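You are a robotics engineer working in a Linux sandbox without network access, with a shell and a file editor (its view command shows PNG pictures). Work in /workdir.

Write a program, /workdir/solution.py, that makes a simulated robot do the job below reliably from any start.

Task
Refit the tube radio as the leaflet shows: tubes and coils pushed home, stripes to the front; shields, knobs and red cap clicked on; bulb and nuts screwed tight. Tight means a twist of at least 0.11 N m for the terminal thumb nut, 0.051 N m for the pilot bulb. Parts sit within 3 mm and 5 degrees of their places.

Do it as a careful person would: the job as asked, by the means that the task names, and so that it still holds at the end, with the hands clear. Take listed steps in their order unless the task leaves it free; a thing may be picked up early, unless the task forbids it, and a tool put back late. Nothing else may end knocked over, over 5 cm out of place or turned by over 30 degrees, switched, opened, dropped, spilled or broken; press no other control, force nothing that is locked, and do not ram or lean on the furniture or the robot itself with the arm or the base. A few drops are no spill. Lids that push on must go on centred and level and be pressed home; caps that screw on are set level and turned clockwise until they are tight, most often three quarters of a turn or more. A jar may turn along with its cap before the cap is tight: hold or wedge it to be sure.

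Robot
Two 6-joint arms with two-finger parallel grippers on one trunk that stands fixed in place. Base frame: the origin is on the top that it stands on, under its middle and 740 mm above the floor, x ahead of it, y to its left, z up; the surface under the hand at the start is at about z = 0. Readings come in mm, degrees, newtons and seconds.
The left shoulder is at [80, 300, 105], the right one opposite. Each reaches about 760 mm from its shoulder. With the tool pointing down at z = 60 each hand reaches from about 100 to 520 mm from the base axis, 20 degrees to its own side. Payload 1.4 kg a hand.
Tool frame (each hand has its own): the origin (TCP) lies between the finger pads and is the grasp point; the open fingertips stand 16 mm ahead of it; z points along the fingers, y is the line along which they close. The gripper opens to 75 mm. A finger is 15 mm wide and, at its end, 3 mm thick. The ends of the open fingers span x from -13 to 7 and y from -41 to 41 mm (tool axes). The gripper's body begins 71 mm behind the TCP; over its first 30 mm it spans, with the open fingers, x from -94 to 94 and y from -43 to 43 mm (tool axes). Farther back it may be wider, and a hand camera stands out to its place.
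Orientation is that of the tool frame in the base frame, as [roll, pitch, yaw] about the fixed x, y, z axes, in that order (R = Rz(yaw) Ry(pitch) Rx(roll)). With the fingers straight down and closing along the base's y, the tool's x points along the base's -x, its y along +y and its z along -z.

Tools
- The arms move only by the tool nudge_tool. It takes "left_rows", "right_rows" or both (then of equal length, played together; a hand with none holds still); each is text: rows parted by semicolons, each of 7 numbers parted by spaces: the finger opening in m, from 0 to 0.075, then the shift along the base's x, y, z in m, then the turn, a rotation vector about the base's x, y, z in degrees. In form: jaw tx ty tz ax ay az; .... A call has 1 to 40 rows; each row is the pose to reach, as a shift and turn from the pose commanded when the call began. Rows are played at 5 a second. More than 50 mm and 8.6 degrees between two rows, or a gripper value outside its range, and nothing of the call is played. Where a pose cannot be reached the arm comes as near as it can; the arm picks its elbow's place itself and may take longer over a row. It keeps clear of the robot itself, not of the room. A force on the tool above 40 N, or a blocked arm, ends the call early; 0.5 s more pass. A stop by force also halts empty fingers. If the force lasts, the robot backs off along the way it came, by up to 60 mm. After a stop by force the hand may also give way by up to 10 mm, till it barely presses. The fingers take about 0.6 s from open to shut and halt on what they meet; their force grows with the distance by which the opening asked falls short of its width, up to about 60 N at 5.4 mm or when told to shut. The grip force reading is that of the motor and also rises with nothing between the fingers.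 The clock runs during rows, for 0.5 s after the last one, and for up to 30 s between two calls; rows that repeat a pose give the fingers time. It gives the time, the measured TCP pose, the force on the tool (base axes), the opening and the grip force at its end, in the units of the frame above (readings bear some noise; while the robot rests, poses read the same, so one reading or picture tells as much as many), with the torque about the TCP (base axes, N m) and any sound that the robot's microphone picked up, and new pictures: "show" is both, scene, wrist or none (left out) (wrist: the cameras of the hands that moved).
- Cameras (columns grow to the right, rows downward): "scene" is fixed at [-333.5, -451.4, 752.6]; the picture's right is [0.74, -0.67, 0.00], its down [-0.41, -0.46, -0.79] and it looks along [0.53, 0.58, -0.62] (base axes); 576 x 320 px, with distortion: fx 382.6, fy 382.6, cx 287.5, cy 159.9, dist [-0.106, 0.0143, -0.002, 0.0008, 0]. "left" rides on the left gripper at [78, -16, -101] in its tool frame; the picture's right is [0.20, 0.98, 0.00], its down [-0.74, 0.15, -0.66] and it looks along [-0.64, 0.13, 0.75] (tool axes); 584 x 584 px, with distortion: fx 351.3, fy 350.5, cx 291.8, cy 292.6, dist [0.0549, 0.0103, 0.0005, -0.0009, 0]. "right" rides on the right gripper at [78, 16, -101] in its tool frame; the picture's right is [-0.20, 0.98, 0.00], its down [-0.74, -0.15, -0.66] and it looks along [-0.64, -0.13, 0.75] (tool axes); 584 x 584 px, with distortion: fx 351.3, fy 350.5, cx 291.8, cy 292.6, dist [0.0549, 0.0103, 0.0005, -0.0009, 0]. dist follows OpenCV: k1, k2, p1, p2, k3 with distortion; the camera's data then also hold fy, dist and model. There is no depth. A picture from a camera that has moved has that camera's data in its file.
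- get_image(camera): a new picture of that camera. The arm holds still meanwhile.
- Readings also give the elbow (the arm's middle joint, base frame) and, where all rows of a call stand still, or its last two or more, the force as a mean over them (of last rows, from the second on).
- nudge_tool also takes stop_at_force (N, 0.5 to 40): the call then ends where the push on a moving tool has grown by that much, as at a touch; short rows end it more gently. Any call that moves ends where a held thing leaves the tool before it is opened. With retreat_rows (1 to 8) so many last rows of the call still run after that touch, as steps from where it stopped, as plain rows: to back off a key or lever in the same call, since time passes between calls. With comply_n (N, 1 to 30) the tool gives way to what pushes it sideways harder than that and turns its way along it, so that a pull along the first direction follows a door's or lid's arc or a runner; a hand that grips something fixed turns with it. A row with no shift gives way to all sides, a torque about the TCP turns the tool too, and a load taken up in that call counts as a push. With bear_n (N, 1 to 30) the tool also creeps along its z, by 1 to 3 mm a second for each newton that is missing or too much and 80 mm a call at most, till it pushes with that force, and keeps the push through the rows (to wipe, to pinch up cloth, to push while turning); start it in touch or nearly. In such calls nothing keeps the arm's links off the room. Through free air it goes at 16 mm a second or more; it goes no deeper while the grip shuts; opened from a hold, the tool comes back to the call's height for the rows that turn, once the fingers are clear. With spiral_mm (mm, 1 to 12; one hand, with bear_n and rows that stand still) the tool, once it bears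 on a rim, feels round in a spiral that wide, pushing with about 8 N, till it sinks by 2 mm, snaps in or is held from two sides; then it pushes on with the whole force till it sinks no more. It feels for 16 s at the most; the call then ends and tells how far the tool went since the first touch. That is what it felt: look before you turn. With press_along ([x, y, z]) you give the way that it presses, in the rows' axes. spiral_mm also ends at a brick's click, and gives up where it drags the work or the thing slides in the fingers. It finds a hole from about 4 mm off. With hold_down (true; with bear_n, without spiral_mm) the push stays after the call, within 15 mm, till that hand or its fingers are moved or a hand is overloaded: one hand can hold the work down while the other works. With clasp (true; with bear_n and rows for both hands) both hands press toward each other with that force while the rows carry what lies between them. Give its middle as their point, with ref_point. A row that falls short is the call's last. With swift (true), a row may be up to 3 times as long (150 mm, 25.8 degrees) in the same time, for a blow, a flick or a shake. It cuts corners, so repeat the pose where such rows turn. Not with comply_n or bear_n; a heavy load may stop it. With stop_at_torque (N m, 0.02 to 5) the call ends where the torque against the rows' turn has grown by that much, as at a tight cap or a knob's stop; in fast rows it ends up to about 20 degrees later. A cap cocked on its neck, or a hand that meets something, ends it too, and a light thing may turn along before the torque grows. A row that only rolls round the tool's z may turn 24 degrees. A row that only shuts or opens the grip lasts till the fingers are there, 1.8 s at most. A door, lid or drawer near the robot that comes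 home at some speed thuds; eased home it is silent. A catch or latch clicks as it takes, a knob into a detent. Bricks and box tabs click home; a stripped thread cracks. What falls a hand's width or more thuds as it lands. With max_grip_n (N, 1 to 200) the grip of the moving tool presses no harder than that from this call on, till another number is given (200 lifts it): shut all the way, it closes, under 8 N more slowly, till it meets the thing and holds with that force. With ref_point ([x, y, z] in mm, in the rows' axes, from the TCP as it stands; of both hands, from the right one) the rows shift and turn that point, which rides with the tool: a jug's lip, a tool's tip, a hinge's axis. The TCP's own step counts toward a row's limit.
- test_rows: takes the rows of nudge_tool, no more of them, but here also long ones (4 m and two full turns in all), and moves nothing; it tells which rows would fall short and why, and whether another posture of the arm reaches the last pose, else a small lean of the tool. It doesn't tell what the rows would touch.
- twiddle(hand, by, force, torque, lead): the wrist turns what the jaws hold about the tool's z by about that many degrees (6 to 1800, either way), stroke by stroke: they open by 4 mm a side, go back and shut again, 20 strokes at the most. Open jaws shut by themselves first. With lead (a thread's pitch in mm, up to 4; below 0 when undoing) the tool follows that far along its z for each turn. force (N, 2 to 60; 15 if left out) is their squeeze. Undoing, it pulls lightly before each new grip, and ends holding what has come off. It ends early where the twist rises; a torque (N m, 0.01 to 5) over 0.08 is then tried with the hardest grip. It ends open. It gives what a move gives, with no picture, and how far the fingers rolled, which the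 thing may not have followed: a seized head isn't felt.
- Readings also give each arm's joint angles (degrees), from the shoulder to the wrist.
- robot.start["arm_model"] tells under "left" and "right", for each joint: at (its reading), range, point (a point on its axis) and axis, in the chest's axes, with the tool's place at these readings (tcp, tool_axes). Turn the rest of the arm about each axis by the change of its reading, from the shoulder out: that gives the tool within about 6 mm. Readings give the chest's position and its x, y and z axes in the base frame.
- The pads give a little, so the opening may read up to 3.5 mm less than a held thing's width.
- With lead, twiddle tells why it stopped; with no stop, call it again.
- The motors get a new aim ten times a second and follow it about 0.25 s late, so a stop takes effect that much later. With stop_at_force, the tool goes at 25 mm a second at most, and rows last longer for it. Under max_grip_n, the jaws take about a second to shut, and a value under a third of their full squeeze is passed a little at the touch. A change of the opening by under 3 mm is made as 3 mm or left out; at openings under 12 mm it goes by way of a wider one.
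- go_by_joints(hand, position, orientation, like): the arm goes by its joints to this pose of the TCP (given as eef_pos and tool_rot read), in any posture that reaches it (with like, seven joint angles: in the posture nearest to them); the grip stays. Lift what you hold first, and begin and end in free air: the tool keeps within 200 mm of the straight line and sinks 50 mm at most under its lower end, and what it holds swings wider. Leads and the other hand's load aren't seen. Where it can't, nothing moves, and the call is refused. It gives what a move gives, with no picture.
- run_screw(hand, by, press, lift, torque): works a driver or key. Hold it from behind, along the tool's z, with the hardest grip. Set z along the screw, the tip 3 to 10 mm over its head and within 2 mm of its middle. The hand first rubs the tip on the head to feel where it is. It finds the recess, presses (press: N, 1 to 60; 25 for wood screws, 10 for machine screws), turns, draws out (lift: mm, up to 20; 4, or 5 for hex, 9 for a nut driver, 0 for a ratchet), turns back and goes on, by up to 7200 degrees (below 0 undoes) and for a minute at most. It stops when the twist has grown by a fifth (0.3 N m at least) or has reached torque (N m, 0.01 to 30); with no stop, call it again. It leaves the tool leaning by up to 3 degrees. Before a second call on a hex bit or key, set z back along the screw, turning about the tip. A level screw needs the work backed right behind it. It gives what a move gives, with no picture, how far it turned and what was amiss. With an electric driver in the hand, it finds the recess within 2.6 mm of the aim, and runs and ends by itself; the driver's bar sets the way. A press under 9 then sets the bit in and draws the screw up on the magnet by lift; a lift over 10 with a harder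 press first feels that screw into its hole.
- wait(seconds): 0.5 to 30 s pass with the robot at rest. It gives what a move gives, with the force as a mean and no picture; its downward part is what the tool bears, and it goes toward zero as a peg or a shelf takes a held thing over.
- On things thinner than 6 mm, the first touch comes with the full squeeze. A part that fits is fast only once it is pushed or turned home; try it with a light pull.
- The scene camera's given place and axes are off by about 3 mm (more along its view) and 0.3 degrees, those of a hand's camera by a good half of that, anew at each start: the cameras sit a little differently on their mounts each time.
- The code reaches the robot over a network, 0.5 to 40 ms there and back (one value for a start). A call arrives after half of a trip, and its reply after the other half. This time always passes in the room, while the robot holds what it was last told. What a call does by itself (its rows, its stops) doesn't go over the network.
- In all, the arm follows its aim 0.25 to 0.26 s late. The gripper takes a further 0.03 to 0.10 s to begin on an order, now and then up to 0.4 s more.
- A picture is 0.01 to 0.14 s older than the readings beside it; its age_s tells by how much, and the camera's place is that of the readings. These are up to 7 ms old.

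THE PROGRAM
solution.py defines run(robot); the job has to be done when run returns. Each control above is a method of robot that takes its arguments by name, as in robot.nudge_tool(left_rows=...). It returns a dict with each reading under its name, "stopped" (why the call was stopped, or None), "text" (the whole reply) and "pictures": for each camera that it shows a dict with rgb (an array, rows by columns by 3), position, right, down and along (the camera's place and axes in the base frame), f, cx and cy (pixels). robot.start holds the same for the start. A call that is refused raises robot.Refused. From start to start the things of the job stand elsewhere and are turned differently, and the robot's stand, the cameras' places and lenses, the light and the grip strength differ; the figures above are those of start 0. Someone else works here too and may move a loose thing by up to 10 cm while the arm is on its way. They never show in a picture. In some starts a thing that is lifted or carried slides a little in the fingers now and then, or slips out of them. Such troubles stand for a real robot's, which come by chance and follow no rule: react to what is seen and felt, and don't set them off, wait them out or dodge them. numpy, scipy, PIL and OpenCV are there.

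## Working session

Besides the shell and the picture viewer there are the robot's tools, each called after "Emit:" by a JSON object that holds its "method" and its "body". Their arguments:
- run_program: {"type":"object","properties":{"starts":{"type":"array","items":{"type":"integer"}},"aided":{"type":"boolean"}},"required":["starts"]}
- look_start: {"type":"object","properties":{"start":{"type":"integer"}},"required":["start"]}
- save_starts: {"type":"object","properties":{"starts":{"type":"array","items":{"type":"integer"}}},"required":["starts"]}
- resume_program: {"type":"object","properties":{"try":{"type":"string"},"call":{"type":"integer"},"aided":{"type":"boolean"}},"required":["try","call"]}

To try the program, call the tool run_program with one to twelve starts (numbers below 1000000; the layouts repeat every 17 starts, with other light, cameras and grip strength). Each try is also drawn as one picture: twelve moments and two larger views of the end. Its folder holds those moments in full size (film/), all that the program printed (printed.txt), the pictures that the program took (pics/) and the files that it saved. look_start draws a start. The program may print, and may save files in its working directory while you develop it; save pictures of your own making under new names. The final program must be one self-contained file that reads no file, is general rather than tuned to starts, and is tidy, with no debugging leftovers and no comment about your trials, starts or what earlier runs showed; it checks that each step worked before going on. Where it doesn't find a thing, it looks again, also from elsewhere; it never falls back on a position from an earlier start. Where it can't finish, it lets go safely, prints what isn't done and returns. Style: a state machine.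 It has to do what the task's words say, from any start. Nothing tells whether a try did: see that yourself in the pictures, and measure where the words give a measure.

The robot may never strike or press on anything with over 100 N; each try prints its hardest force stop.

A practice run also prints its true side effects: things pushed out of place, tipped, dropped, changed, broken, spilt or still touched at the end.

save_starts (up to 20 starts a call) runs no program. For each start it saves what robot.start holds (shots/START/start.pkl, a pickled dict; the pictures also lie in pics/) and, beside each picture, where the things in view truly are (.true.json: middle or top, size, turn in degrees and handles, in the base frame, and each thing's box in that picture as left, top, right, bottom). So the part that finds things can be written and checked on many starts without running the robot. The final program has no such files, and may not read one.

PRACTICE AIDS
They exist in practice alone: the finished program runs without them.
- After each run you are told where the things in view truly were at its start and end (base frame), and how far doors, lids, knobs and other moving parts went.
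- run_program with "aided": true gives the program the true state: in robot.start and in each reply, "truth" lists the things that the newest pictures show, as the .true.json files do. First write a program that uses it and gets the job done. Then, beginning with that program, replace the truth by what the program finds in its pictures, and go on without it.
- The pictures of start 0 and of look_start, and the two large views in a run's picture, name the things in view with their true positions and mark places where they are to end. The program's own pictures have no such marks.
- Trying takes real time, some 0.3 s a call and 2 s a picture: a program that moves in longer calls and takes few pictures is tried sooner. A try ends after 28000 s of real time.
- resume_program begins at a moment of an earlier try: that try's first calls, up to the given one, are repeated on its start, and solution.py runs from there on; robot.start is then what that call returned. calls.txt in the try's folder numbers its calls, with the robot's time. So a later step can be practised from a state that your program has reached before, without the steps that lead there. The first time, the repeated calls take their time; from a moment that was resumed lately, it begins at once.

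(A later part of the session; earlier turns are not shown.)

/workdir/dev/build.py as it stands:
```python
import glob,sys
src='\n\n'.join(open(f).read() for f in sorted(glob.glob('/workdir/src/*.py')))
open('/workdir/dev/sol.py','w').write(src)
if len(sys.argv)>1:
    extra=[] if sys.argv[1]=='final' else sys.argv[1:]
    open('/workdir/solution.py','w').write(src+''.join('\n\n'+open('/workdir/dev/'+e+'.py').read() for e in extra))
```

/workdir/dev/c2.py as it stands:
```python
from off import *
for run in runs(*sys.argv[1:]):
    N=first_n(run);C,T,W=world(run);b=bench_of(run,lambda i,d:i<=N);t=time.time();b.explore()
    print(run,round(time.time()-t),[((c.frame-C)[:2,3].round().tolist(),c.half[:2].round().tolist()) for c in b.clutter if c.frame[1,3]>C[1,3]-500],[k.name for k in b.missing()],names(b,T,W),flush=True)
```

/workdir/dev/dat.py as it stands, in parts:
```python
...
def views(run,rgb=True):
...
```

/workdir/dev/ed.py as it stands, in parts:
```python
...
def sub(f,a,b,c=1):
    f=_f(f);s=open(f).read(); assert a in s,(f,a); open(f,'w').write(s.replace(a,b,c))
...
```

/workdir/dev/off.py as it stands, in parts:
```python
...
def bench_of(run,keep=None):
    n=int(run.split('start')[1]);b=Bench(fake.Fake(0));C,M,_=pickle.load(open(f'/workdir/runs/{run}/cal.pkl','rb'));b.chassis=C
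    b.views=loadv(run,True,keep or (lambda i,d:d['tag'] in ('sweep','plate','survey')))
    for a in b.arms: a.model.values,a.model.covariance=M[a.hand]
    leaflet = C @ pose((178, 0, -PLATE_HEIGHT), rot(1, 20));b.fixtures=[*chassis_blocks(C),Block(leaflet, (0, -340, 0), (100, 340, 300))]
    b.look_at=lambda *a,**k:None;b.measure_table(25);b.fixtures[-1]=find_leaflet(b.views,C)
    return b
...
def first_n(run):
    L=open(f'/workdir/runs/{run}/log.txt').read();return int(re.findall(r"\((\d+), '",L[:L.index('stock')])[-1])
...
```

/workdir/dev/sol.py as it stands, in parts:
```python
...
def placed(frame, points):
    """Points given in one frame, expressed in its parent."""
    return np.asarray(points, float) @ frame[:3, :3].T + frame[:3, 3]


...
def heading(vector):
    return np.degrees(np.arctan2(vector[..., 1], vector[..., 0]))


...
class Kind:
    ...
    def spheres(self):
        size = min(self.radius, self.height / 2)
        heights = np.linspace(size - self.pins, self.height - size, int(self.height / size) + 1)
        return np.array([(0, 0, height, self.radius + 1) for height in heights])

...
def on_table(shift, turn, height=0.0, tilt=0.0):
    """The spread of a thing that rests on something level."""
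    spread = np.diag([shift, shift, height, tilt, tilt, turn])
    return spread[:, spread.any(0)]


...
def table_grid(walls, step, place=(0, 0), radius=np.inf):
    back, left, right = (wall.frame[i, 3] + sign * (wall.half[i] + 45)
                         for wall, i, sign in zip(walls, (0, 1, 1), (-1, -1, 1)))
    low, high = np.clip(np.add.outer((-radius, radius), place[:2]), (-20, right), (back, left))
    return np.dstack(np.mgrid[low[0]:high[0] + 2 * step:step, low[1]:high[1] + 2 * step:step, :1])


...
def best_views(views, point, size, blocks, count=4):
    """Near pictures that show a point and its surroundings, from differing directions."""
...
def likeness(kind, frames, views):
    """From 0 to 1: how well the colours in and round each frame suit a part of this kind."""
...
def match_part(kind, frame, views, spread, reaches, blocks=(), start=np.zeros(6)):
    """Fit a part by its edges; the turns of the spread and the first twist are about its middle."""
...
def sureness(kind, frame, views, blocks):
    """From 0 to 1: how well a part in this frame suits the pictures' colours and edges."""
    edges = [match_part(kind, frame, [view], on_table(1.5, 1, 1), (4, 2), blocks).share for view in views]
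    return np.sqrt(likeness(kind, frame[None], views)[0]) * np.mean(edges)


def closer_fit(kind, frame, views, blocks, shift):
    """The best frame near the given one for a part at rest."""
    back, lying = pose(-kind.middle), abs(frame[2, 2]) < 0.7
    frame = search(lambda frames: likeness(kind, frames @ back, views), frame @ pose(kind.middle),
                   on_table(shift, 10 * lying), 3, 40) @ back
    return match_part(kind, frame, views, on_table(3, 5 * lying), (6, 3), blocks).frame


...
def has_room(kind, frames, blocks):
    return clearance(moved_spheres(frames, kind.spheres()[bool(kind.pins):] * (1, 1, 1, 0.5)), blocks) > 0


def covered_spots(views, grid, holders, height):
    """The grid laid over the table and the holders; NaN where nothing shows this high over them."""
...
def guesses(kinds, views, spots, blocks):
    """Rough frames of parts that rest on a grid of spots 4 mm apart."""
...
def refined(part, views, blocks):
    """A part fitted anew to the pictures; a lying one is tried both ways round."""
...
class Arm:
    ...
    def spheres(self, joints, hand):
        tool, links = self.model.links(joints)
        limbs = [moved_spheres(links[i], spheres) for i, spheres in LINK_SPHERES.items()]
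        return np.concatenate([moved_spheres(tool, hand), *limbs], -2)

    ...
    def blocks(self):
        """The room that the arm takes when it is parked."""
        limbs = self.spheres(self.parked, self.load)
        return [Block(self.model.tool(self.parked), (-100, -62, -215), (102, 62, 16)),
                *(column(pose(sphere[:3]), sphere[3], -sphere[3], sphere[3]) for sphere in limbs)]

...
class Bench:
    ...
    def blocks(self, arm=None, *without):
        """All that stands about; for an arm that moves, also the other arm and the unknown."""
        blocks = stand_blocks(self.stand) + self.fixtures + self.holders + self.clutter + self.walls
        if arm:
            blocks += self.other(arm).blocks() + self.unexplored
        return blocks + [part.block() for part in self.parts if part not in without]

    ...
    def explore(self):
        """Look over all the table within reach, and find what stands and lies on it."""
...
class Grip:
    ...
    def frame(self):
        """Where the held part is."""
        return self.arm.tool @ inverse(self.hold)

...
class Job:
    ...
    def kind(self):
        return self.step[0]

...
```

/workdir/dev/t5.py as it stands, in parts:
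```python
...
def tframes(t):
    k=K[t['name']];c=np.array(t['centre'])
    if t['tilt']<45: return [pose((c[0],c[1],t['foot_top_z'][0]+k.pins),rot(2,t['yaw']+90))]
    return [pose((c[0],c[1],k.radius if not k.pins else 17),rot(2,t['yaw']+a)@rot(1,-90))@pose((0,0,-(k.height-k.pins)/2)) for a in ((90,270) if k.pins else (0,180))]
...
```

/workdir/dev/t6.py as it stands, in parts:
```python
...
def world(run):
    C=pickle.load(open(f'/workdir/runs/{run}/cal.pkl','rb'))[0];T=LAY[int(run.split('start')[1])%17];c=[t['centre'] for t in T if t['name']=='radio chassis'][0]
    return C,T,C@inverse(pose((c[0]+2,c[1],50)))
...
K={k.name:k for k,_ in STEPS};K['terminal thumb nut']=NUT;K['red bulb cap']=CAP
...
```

```bash
cd /workdir/dev; export OMP_NUM_THREADS=1 OPENBLAS_NUM_THREADS=1; python - <<'E'
from ed import *
sub('44_finding',"kind.spheres()[bool(kind.pins):] * (1, 1, 1, 0.5)), blocks) > 0","kind.spheres()[bool(kind.pins):]), blocks) > -12")
E
python build.py; cat ed.py; ls ../runs | tail -30; (timeout 560 python c2.py 026 > /tmp/c2a.txt 2>&1 &) ; timeout 560 python c2.py 028; cat /tmp/c2a.txt
```

```text
import glob
def _f(f): return glob.glob(f'/workdir/src/{f}*')[0] if str(f).isdigit() else '/workdir/'+f
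def sub(f,a,b,c=1):
    f=_f(f);s=open(f).read(); assert a in s,(f,a); open(f,'w').write(s.replace(a,b,c))
def between(f,a,z,b):
    f=_f(f);s=open(f).read(); i=s.index(a); j=s.index(z,i) if z else len(s); open(f,'w').write(s[:i]+b+s[j:])
024_start57
024_start58
024_start59
025_start55
025_start57
026_start55
026_start60
026_start61
026_start62
026_start63
026_start64
026_start65
026_start66
026_start67
026_start70
027_start65
028_start68
028_start69
028_start71
028_start73
028_start74
028_start75
028_start76
028_start82
028_start84
028_start87
029_start84
030_start84
031_start82
032_start82
028_start68 39 [([334.0, 620.0], [83.0, 58.0])] [] tush49
028_start69 40 [([324.0, 610.0], [72.0, 72.0])] [] tush38
028_start71 41 [([337.0, 618.0], [87.0, 62.0])] [] potu50
028_start73 43 [([326.0, 616.0], [78.0, 63.0])] [] tush58!522[633.672.20.] tush47!743[387.917.20.]
028_start74 34 [([330.0, 614.0], [78.0, 63.0])] ['tube shield'] tush46 pibu32
028_start75 38 [([332.0, 608.0], [75.0, 63.0])] [] tush48 tush39!62[152.-117.20.]
028_start76 39 [([332.0, 618.0], [83.0, 61.0])] [] tush50
028_start82 36 [([334.0, 620.0], [86.0, 61.0])] [] potu47 tush38!1065[709.621.20.] tush38
028_start84 40 [([336.0, 622.0], [86.0, 58.0])] [] tush53!878[377.888.20.]
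028_start87 38 [([336.0, 618.0], [89.0, 61.0])] [] thnu50
026_start55 38 [([330.0, 622.0], [83.0, 63.0])] [] thnu37
026_start60 39 [([336.0, 630.0], [86.0, 63.0])] [] tush53!906[380.903.20.] potu48 tush47 tush46
026_start61 40 [([334.0, 616.0], [80.0, 61.0])] [] smkn32
026_start62 34 [([328.0, 612.0], [72.0, 76.0])] [] tush43!60[481.-683.20.] tush38!61[154.-521.20.]
026_start63 42 [([340.0, 618.0], [83.0, 61.0])] ['tube shield'] tush43
026_start64 39 [([330.0, 616.0], [80.0, 66.0])] [] tush49
026_start65 38 [([324.0, 608.0], [72.0, 72.0])] [] tush49 tush43
026_start66 37 [([316.0, 610.0], [63.0, 63.0])] [] tush49 tush48 potu46
026_start67 39 [([328.0, 614.0], [75.0, 58.0])] ['thumb nut'] tush55!818[624.688.20.] tush49 lakn47!963[687.562.18.]
026_start70 39 [([330.0, 612.0], [80.0, 61.0])] [] thnu47Traceback (most recent call last):
  File "<stdin>", line 2, in <module>
  File "/workdir/dev/ed.py", line 4, in sub
    f=_f(f);s=open(f).read(); assert a in s,(f,a); open(f,'w').write(s.replace(a,b,c))
              ~~~~^^^
FileNotFoundError: [Errno 2] No such file or directory: '/workdir/44_finding'
```

```bash
cd /workdir/dev; export OMP_NUM_THREADS=1 OPENBLAS_NUM_THREADS=1; python - <<'E'
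from ed import *
sub(44,"kind.spheres()[bool(kind.pins):] * (1, 1, 1, 0.5)), blocks) > 0","kind.spheres()[bool(kind.pins):]), blocks) > -12")
E
python build.py; (timeout 560 python c2.py 026_67 026_62 026_63 > /tmp/c2a.txt 2>&1 &) ; timeout 560 python c2.py 028_84 028_74 028_75; sleep 5; cat /tmp/c2a.txt; cat m2.py
```

```text
028_start84 40 [([336.0, 622.0], [86.0, 58.0])] [] tush53!878[377.888.20.]
028_start74 33 [([330.0, 614.0], [78.0, 63.0])] ['tube shield'] tush46 pibu32
028_start75 37 [([332.0, 608.0], [75.0, 63.0])] [] tush48 tush39!62[152.-117.20.]
026_start67 37 [([328.0, 614.0], [75.0, 58.0])] [] tush55!818[624.688.20.] tush49 lakn47!963[687.562.18.]
026_start62 33 [([328.0, 612.0], [72.0, 76.0])] [] tush43!60[481.-683.20.] tush38!61[154.-521.20.]
026_start63 39 [([340.0, 618.0], [83.0, 61.0])] ['tube shield'] tush43
from off import *
ims=[]
for run,name in (('026_start63','tube shield'),('028_start74','tube shield'),('026_start67','terminal thumb nut')):
    N=first_n(run);C,T,W=world(run);b=bench_of(run,lambda i,d:i<=N);b.take_stock=lambda:0;b.explore();k=K[name];blocks=b.blocks()
    T={tuple(t['centre']):t for d in views(run,False)[:80] for t in d['truth'] if t['name']==name and t['centre'][2]<25}.values()
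    for t in T:
            F=tframes(t,W)[0];m=placed(F,k.middle);g=table_grid(b.walls,4,m,50)
            V=best_views(b.views,m,k.radius,blocks);print(m,[v.number for v in V],V and (likeness(k,F[None],V),sureness(k,F,V,blocks)),has_room(k,F,blocks))
            for h in (7,30):
                s=covered_spots(b.views,g,b.holders,h);print('  ',h,ndimage.distance_transform_edt(np.isfinite(s[...,0])).max()*4,[(round(float(p.sureness),2),p.middle.round().tolist()) for p in sightings([k],b.views,s,blocks) if p.sureness>.2])
            ims+=[crop(v,k,F,220) for v in V]
mont(ims,6,name='m1')
```

```bash
cd /workdir/dev; export OMP_NUM_THREADS=1 OPENBLAS_NUM_THREADS=1; grep -n "def search" -A16 ../src/*.py | cut -d- -f3- | head -30; grep -n "^SPINS" ../src/*; cat > m3.py <<'E'
from off import *
for run,name in (('028_start74','tube shield'),('028_start75','tube shield'),('026_start62','tube shield')):
    N=first_n(run);C,T,W=world(run);b=bench_of(run,lambda i,d:i<=N);b.take_stock=lambda:0;b.explore();k=K[name];blocks=b.blocks()
    T={tuple(t['centre']):t for d in views(run,False)[:80] for t in d['truth'] if t['name']==name and t['centre'][2]<25}.values()
    for t in T:
        F=tframes(t,W)[0];m=placed(F,k.middle);g=table_grid(b.walls,4,m,80)
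        V=best_views(b.views,m,k.radius,blocks);print(run,m.round(),round(heading(F[:3,2])),[v.number for v in V],V and (likeness(k,F[None],V).round(2),sureness(k,F,V,blocks).round(2)))
        for h in (7,30):
            s=covered_spots(b.views,g,b.holders,h)
            for gs in sorted(guesses([k],b.views,s,blocks),key=lambda g:-g.sureness)[:4]:
                print('   ',h,round(float(gs.sureness),2),(gs.middle-m).round(),round(heading(gs.frame[:3,2])),'->',[(round(float(p.sureness),2),(p.middle-m).round().tolist()[:2],round(heading(p.frame[:3,2]))) for p in refined(gs,b.views,blocks)])
E
python m3.py
```

```text
../src/40_vision.py:147:def search(score, frame, spread, rounds=4, count=600):
    """The best of many random frames round the given one, closing in round by round."""
    random = np.random.default_rng(0)
    best = np.zeros(spread.shape[1])
    for scale in 1.3 * 0.55 ** np.arange(rounds):
        states = best + scale * random.normal(size=(count, len(best))) * (np.arange(count) > 0)[:, None]
        twists = states @ spread.T
        frames = pose(frame[:3, 3] + twists[:, :3], from_rotvec(twists[:, 3:]) @ frame[:3, :3])
        scores = score(frames) - 0.002 * np.sum(states ** 2, 1)
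        best = states[np.argmax(scores)]
    return twisted(frame, spread @ best)

../src/90_job.py:75:    def search(self):
        bench, places = self.bench, self.lost_at or [self.bench.chassis[:3, 3]]
        if not bench.seek([self.kind], places, 12):
            bench.views, bench.phantoms = [], []
            bench.explore()
            if not bench.seek([self.kind], places, 20):
                self.troubles[self.step] += 4
                raise Trouble(f'the {self.kind.name} is not to be found')
        return State.CHOOSE

    def inspect(self):
        """A part that close looks deny twice is passed over; if no other turns up, it is tried."""
        self.moves[self.step] += 1
        if self.moves[self.step] > self.MOST_MOVES:
            return State.FINISH
        losses = sum(length((place - self.part.middle)[:2]) < 15 for place in self.lost_at)
        part = self.bench.inspect(self.part, trusted=losses == 2)
../src/10_geometry.py:87:SPINS = pose(axes=rot(2, np.arange(0, 360, 10)))
028_start74 [ 158. -708.   20.] -27 [34] (array([0.7]), np.float64(0.61))
    7 0.7 [ 0. -8.  0.] -30 -> [(0.24, [-1.0, -2.0], -20), (0.2, [-8.0, 2.0], 148)]
    7 0.64 [16. -8.  0.] -30 -> [(0.2, [4.0, -3.0], -19), (0.22, [-7.0, -2.0], 140)]
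    7 0.53 [-32.  16.   0.] 150 -> [(0.14, [-32.0, 10.0], 163), (0.11, [-26.0, 11.0], -37)]
    7 0.48 [-40.   8.   0.] 90 -> [(0.12, [-25.0, 12.0], 104), (0.09, [-27.0, -0.0], -79)]
    30 0.7 [ 0. -8.  0.] -30 -> [(0.24, [-1.0, -2.0], -20), (0.2, [-8.0, 2.0], 148)]
    30 0.64 [16. -8.  0.] -30 -> [(0.2, [4.0, -3.0], -19), (0.22, [-7.0, -2.0], 140)]
    30 0.53 [-32.  16.   0.] 150 -> [(0.14, [-32.0, 10.0], 163), (0.11, [-26.0, 11.0], -37)]
    30 0.44 [-40.  16.   0.] 90 -> [(0.13, [-31.0, 7.0], 101), (0.08, [-37.0, 13.0], -52)]
028_start74 [ 382. -761.   20.] -112 [49] (array([0.6]), np.float64(0.59))
    7 0.6 [16.  8.  0.] 60 -> [(0.23, [7.0, 17.0], 66), (0.31, [-2.0, 0.0], -119)]
    7 0.6 [ 8. -8.  0.] -90 -> [(0.24, [2.0, -2.0], -100), (0.15, [-12.0, -10.0], 102)]
    7 0.59 [16. 16.  0.] 150 -> [(0.14, [16.0, 19.0], 147), (0.09, [22.0, 12.0], 7)]
    7 0.51 [ -8. -48.   0.] 120 -> [(0.13, [-16.0, -52.0], 128), (0.16, [-2.0, -51.0], -78)]
    30 0.63 [ 8. 32.  0.] 90 -> [(0.15, [9.0, 39.0], 109), (0.12, [-1.0, 18.0], -94)]
    30 0.61 [-16. -24.   0.] 120 -> [(0.14, [-19.0, -21.0], 133), (0.17, [3.0, -20.0], -88)]
    30 0.6 [16.  8.  0.] 60 -> [(0.23, [7.0, 17.0], 66), (0.31, [-2.0, 0.0], -119)]
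    30 0.59 [16. 16.  0.] 150 -> [(0.14, [16.0, 19.0], 147), (0.09, [22.0, 12.0], 7)]
028_start75 [ 177. -495.   20.] -52 [36, 3] (array([0.6]), np.float64(0.49))
    7 0.63 [0. 0. 0.] -60 -> [(0.32, [-5.0, -2.0], -53), (0.37, [2.0, 2.0], 131)]
    7 0.6 [-8. 16.  0.] -60 -> [(0.43, [-0.0, 3.0], -52), (0.41, [2.0, 2.0], 130)]
    7 0.49 [ 16. -16.   0.] 150 -> [(0.19, [4.0, -4.0], 150), (0.18, [6.0, -12.0], -28)]
    7 0.42 [  8. -40.   0.] 60 -> [(0.14, [12.0, -36.0], 63), (0.12, [11.0, -31.0], -101)]
    30 0.69 [0. 0. 0.] -60 -> [(0.32, [-5.0, -2.0], -53), (0.37, [2.0, 2.0], 131)]
    30 0.6 [-8. 16.  0.] -60 -> [(0.43, [-0.0, 3.0], -52), (0.41, [2.0, 2.0], 130)]
    30 0.51 [16. -8.  0.] 150 -> [(0.33, [-1.0, -0.0], 136), (0.46, [1.0, 1.0], -52)]
    30 0.37 [ 0. 16. 21.] 0 -> [(0.18, [9.0, 27.0], 0)]
028_start75 [ 153. -115.   20.] -101 [38, 39, 9, 2] (array([0.6]), np.float64(0.51))
    7 0.58 [0. 0. 0.] -120 -> [(0.5, [-0.0, -0.0], -101), (0.33, [-0.0, -0.0], 78)]
    7 0.52 [ 0. 16.  0.] -90 -> [(0.49, [-0.0, 0.0], -101), (0.27, [3.0, 1.0], 86)]
    7 0.51 [16. 16. 21.] 0 -> [(0.17, [11.0, 7.0], 0)]
    7 0.5 [ 8.  0. 21.] 0 -> [(0.16, [-5.0, -3.0], 0)]
    30 0.6 [0. 0. 0.] -90 -> [(0.51, [-0.0, -0.0], -102), (0.21, [-4.0, 2.0], 92)]
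    30 0.51 [16. 16. 21.] 0 -> [(0.17, [11.0, 7.0], 0)]
    30 0.51 [ 0. 16.  0.] -150 -> [(0.25, [-2.0, 2.0], -121), (0.28, [-2.0, 2.0], 70)]
    30 0.46 [ 8. 16. 21.] 0 -> [(0.17, [11.0, 8.0], 0)]
026_start62 [ 481. -683.   20.] 70 [33, 49, 50] (array([0.6]), np.float64(0.46))
    7 0.64 [8. 0. 0.] -120 -> [(0.44, [-0.0, -0.0], -111), (0.29, [2.0, -2.0], 60)]
    7 0.55 [ 8. 16.  0.] -120 -> [(0.44, [-0.0, 0.0], -111), (0.43, [0.0, -1.0], 68)]
    7 0.53 [16.  0.  0.] -120 -> [(0.44, [-0.0, -0.0], -110), (0.3, [2.0, -2.0], 59)]
    7 0.51 [-72. -80.   0.] 90 -> [(0.13, [-82.0, -75.0], 115), (0.11, [-72.0, -96.0], -57)]
    30 0.64 [-24. -24.   0.] 180 -> [(0.18, [-26.0, -24.0], 177), (0.15, [-13.0, -22.0], 36)]
    30 0.58 [-80. -72.   0.] 120 -> [(0.13, [-89.0, -62.0], 118), (0.08, [-67.0, -85.0], -49)]
    30 0.56 [ 8. 16.  0.] -120 -> [(0.44, [-0.0, 0.0], -111), (0.43, [0.0, -1.0], 68)]
    30 0.51 [16.  8.  0.] -120 -> [(0.34, [1.0, 4.0], -110), (0.3, [2.0, -2.0], 60)]
026_start62 [ 154. -520.   20.] 77 [36, 34, 3, 35] (array([0.7]), np.float64(0.5))
    7 0.65 [0. 0. 0.] 60 -> [(0.3, [1.0, -2.0], 67), (0.38, [-1.0, -1.0], -104)]
    7 0.56 [  0. -40.   0.] -60 -> [(0.17, [3.0, -34.0], -50), (0.13, [1.0, -28.0], 122)]
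    7 0.55 [ 0. 16.  0.] -90 -> [(0.31, [1.0, -1.0], -97), (0.32, [2.0, -2.0], 73)]
    7 0.49 [16. 16.  0.] -150 -> [(0.17, [1.0, 14.0], -131), (0.17, [-2.0, 14.0], 43)]
    30 0.65 [0. 0. 0.] 60 -> [(0.3, [1.0, -2.0], 67), (0.38, [-1.0, -1.0], -104)]
    30 0.55 [ 0. 16.  0.] -90 -> [(0.31, [1.0, -1.0], -97), (0.32, [2.0, -2.0], 73)]
    30 0.51 [16. 16.  0.] -150 -> [(0.17, [1.0, 14.0], -131), (0.17, [-2.0, 14.0], 43)]
    30 0.42 [ 0. 16. 21.] 0 -> [(0.19, [2.0, 20.0], 0)]
```

```bash
cd /workdir/dev; export OMP_NUM_THREADS=1 OPENBLAS_NUM_THREADS=1; python - <<'E'
from ed import *
sub(44,"""    return match_part(kind, frame, views, on_table(3, 5 * lying), (6, 3), blocks).frame""","""    reaches = (13, 9, 6, 3) if lying and kind.length > 50 else (6, 3)
    return match_part(kind, frame, views, on_table(3, 5 * lying), reaches, blocks).frame""")
E
python build.py; python m3.py | grep -v "^    30"; grep -n "def match_edges" -A48 ../src/40_vision.py
```

```text
028_start74 [ 158. -708.   20.] -27 [34] (array([0.7]), np.float64(0.61))
    7 0.7 [ 0. -8.  0.] -30 -> [(0.46, [-1.0, 1.0], -27), (0.29, [-7.0, 3.0], 153)]
    7 0.64 [16. -8.  0.] -30 -> [(0.46, [-1.0, 1.0], -27), (0.25, [-6.0, 1.0], 149)]
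    7 0.53 [-32.  16.   0.] 150 -> [(0.2, [-26.0, 11.0], 156), (0.19, [-17.0, 8.0], -30)]
    7 0.48 [-40.   8.   0.] 90 -> [(0.11, [-26.0, 11.0], 107), (0.09, [-21.0, -11.0], -73)]
028_start74 [ 382. -761.   20.] -112 [49] (array([0.6]), np.float64(0.59))
    7 0.6 [16.  8.  0.] 60 -> [(0.22, [8.0, 18.0], 65), (0.44, [-1.0, -1.0], -113)]
    7 0.6 [ 8. -8.  0.] -90 -> [(0.46, [-1.0, -1.0], -112), (0.17, [-11.0, -0.0], 95)]
    7 0.59 [16. 16.  0.] 150 -> [(0.14, [22.0, 18.0], 149), (0.09, [25.0, 8.0], 17)]
    7 0.51 [ -8. -48.   0.] 120 -> [(0.12, [-17.0, -52.0], 126), (0.17, [-3.0, -52.0], -77)]
028_start75 [ 177. -495.   20.] -52 [36, 3] (array([0.6]), np.float64(0.49))
    7 0.63 [0. 0. 0.] -60 -> [(0.24, [-3.0, 0.0], -51), (0.37, [1.0, 1.0], 132)]
    7 0.6 [-8. 16.  0.] -60 -> [(0.37, [-2.0, -0.0], -52), (0.35, [2.0, 3.0], 127)]
    7 0.49 [ 16. -16.   0.] 150 -> [(0.34, [0.0, 1.0], 135), (0.19, [4.0, -8.0], -35)]
    7 0.42 [  8. -40.   0.] 60 -> [(0.17, [6.0, -34.0], 50), (0.13, [9.0, -31.0], -97)]
028_start75 [ 153. -115.   20.] -101 [38, 39, 9, 2] (array([0.6]), np.float64(0.51))
    7 0.58 [0. 0. 0.] -120 -> [(0.5, [-0.0, -0.0], -101), (0.34, [-0.0, 0.0], 79)]
    7 0.52 [ 0. 16.  0.] -90 -> [(0.48, [-0.0, -0.0], -101), (0.4, [-0.0, 1.0], 78)]
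    7 0.51 [16. 16. 21.] 0 -> [(0.17, [11.0, 7.0], 0)]
    7 0.5 [ 8.  0. 21.] 0 -> [(0.16, [-5.0, -3.0], 0)]
026_start62 [ 481. -683.   20.] 70 [33, 49, 50] (array([0.6]), np.float64(0.46))
    7 0.64 [8. 0. 0.] -120 -> [(0.4, [-1.0, -2.0], -110), (0.45, [-0.0, 1.0], 70)]
    7 0.55 [ 8. 16.  0.] -120 -> [(0.41, [-1.0, -2.0], -110), (0.45, [-0.0, 1.0], 70)]
    7 0.53 [16.  0.  0.] -120 -> [(0.4, [-1.0, -2.0], -110), (0.45, [-0.0, 1.0], 70)]
    7 0.51 [-72. -80.   0.] 90 -> [(0.12, [-82.0, -76.0], 117), (0.1, [-62.0, -107.0], -58)]
026_start62 [ 154. -520.   20.] 77 [36, 34, 3, 35] (array([0.7]), np.float64(0.5))
    7 0.65 [0. 0. 0.] 60 -> [(0.5, [0.0, -0.0], 76), (0.39, [-0.0, -1.0], -103)]
    7 0.56 [  0. -40.   0.] -60 -> [(0.17, [3.0, -33.0], -50), (0.13, [-0.0, -27.0], 120)]
    7 0.55 [ 0. 16.  0.] -90 -> [(0.39, [-0.0, -1.0], -103), (0.5, [0.0, -0.0], 77)]
    7 0.49 [16. 16.  0.] -150 -> [(0.17, [0.0, 13.0], -122), (0.18, [-1.0, 12.0], 46)]
114:def match_edges(views, contour_of, frame, spread, reaches, noise=1.0, start=np.zeros(6)):
115-    """Move a frame till its contour lies on the edges of the pictures.
116-
117-    The columns of spread are the twists by which the frame may be off, one deviation each.
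118-    The contour's size may be a little off too, and blur may swell it.
119-    """
120-    spread = np.c_[spread, np.zeros((6, 2))]
121-    state = np.linalg.lstsq(spread, start, rcond=None)[0]
122-    for reach in reaches:
123-        now = twisted(frame, spread @ state)
124-        contours = [(view, contour_of(now, view)) for view in views]
125-        edges = [view.edges(now, contour, reach) for view, contour in contours if len(contour[0])]
126-        if not edges:
127-            return Match(frame, spread @ spread.T, 0, 0)
128-        change, miss, sure = (np.concatenate(column) for column in zip(*edges))
129-        change = np.c_[change[:, :6] @ spread[:, :-2], 0.012 * change[:, 6], np.full(len(miss), 0.5)]
130-        step, state[-2:] = np.zeros_like(state), 0
131-        for scale in np.geomspace(reach, max(0.9, reach / 4), 5):
132-            weight = sure / (1 + ((miss - change @ step) / scale) ** 2) ** 2 / noise ** 2
133-            normal = change.T * weight @ change + np.eye(len(state))
134-            step = np.linalg.solve(normal, change.T @ (weight * miss) - state)
135-        state = state + step
136-    found = np.sum(np.minimum(1, 2.5 * sure) * (np.abs(miss - change @ step) < 1.2))
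137-    return Match(twisted(frame, spread @ state), spread @ np.linalg.solve(normal, spread.T),
138-                 found, found / max(len(miss), 1))
139-
140-
141-def agreement(view, points, colours):
142-    """For each point: 1 if it shows one of its colours, -1 if another, 0 if it is not seen."""
143-    classes = view.classes_at(view.project(points))
144-    return (classes & colours > 0) * 2.0 - (classes > 0)
145-
146-
147-def search(score, frame, spread, rounds=4, count=600):
148-    """The best of many random frames round the given one, closing in round by round."""
149-    random = np.random.default_rng(0)
150-    best = np.zeros(spread.shape[1])
151-    for scale in 1.3 * 0.55 ** np.arange(rounds):
152-        states = best + scale * random.normal(size=(count, len(best))) * (np.arange(count) > 0)[:, None]
153-        twists = states @ spread.T
154-        frames = pose(frame[:3, 3] + twists[:, :3], from_rotvec(twists[:, 3:]) @ frame[:3, :3])
155-        scores = score(frames) - 0.002 * np.sum(states ** 2, 1)
156-        best = states[np.argmax(scores)]
157-    return twisted(frame, spread @ best)
```

```bash
cd /workdir/dev; export OMP_NUM_THREADS=1 OPENBLAS_NUM_THREADS=1; (timeout 570 python c2.py 026 > /tmp/c2a.txt 2>&1 &) ; timeout 570 python c2.py 028; sleep 5; cat /tmp/c2a.txt; python build.py hook kk hook3; rm -rf src_033; cp -r ../src src_033; df -h /workdir | tail -1
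```

```text
028_start68 43 [([334.0, 620.0], [83.0, 58.0])] [] tush49 tush42!999[377.918.20.]
028_start69 45 [([324.0, 610.0], [72.0, 72.0])] [] tush46
028_start71 44 [([337.0, 618.0], [87.0, 62.0])] [] potu50
028_start73 46 [([326.0, 616.0], [78.0, 63.0])] [] tush58!521[633.672.20.] tush47!743[387.917.20.]
028_start74 37 [([330.0, 614.0], [78.0, 63.0])] [] tush46 tush45 pibu32
028_start75 39 [([332.0, 608.0], [75.0, 63.0])] [] tush48
028_start76 38 [([332.0, 618.0], [83.0, 61.0])] [] tush50
028_start82 35 [([334.0, 620.0], [86.0, 61.0])] [] potu47 tush46 tush44 tush42!1094[709.653.20.]
028_start84 39 [([336.0, 622.0], [86.0, 58.0])] [] tush55!859[376.892.20.]
028_start87 37 [([336.0, 618.0], [89.0, 61.0])] [] thnu50
026_start55 39 [([330.0, 622.0], [83.0, 63.0])] [] thnu37
026_start60 43 [([336.0, 630.0], [86.0, 63.0])] [] tush53!905[380.902.20.] potu48 tush46 tush42
026_start61 43 [([334.0, 616.0], [80.0, 61.0])] [] smkn32
026_start62 36 [([328.0, 612.0], [72.0, 76.0])] [] tush49 tush45
026_start63 44 [([340.0, 618.0], [83.0, 61.0])] [] tush30!390[453.-481.20.]
026_start64 41 [([330.0, 616.0], [80.0, 66.0])] [] tush48
026_start65 38 [([324.0, 608.0], [72.0, 72.0])] [] tush49 tush43
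026_start66 35 [([316.0, 610.0], [63.0, 63.0])] [] tush49 tush47 potu46 tush42!1061[731.709.20.]
026_start67 38 [([328.0, 614.0], [75.0, 58.0])] [] tush58!822[623.685.20.] tush50 lakn47!963[687.562.18.]
026_start70 38 [([330.0, 612.0], [80.0, 61.0])] [] thnu47
/dev/vda        252G  7.8G   74G  10% /
```

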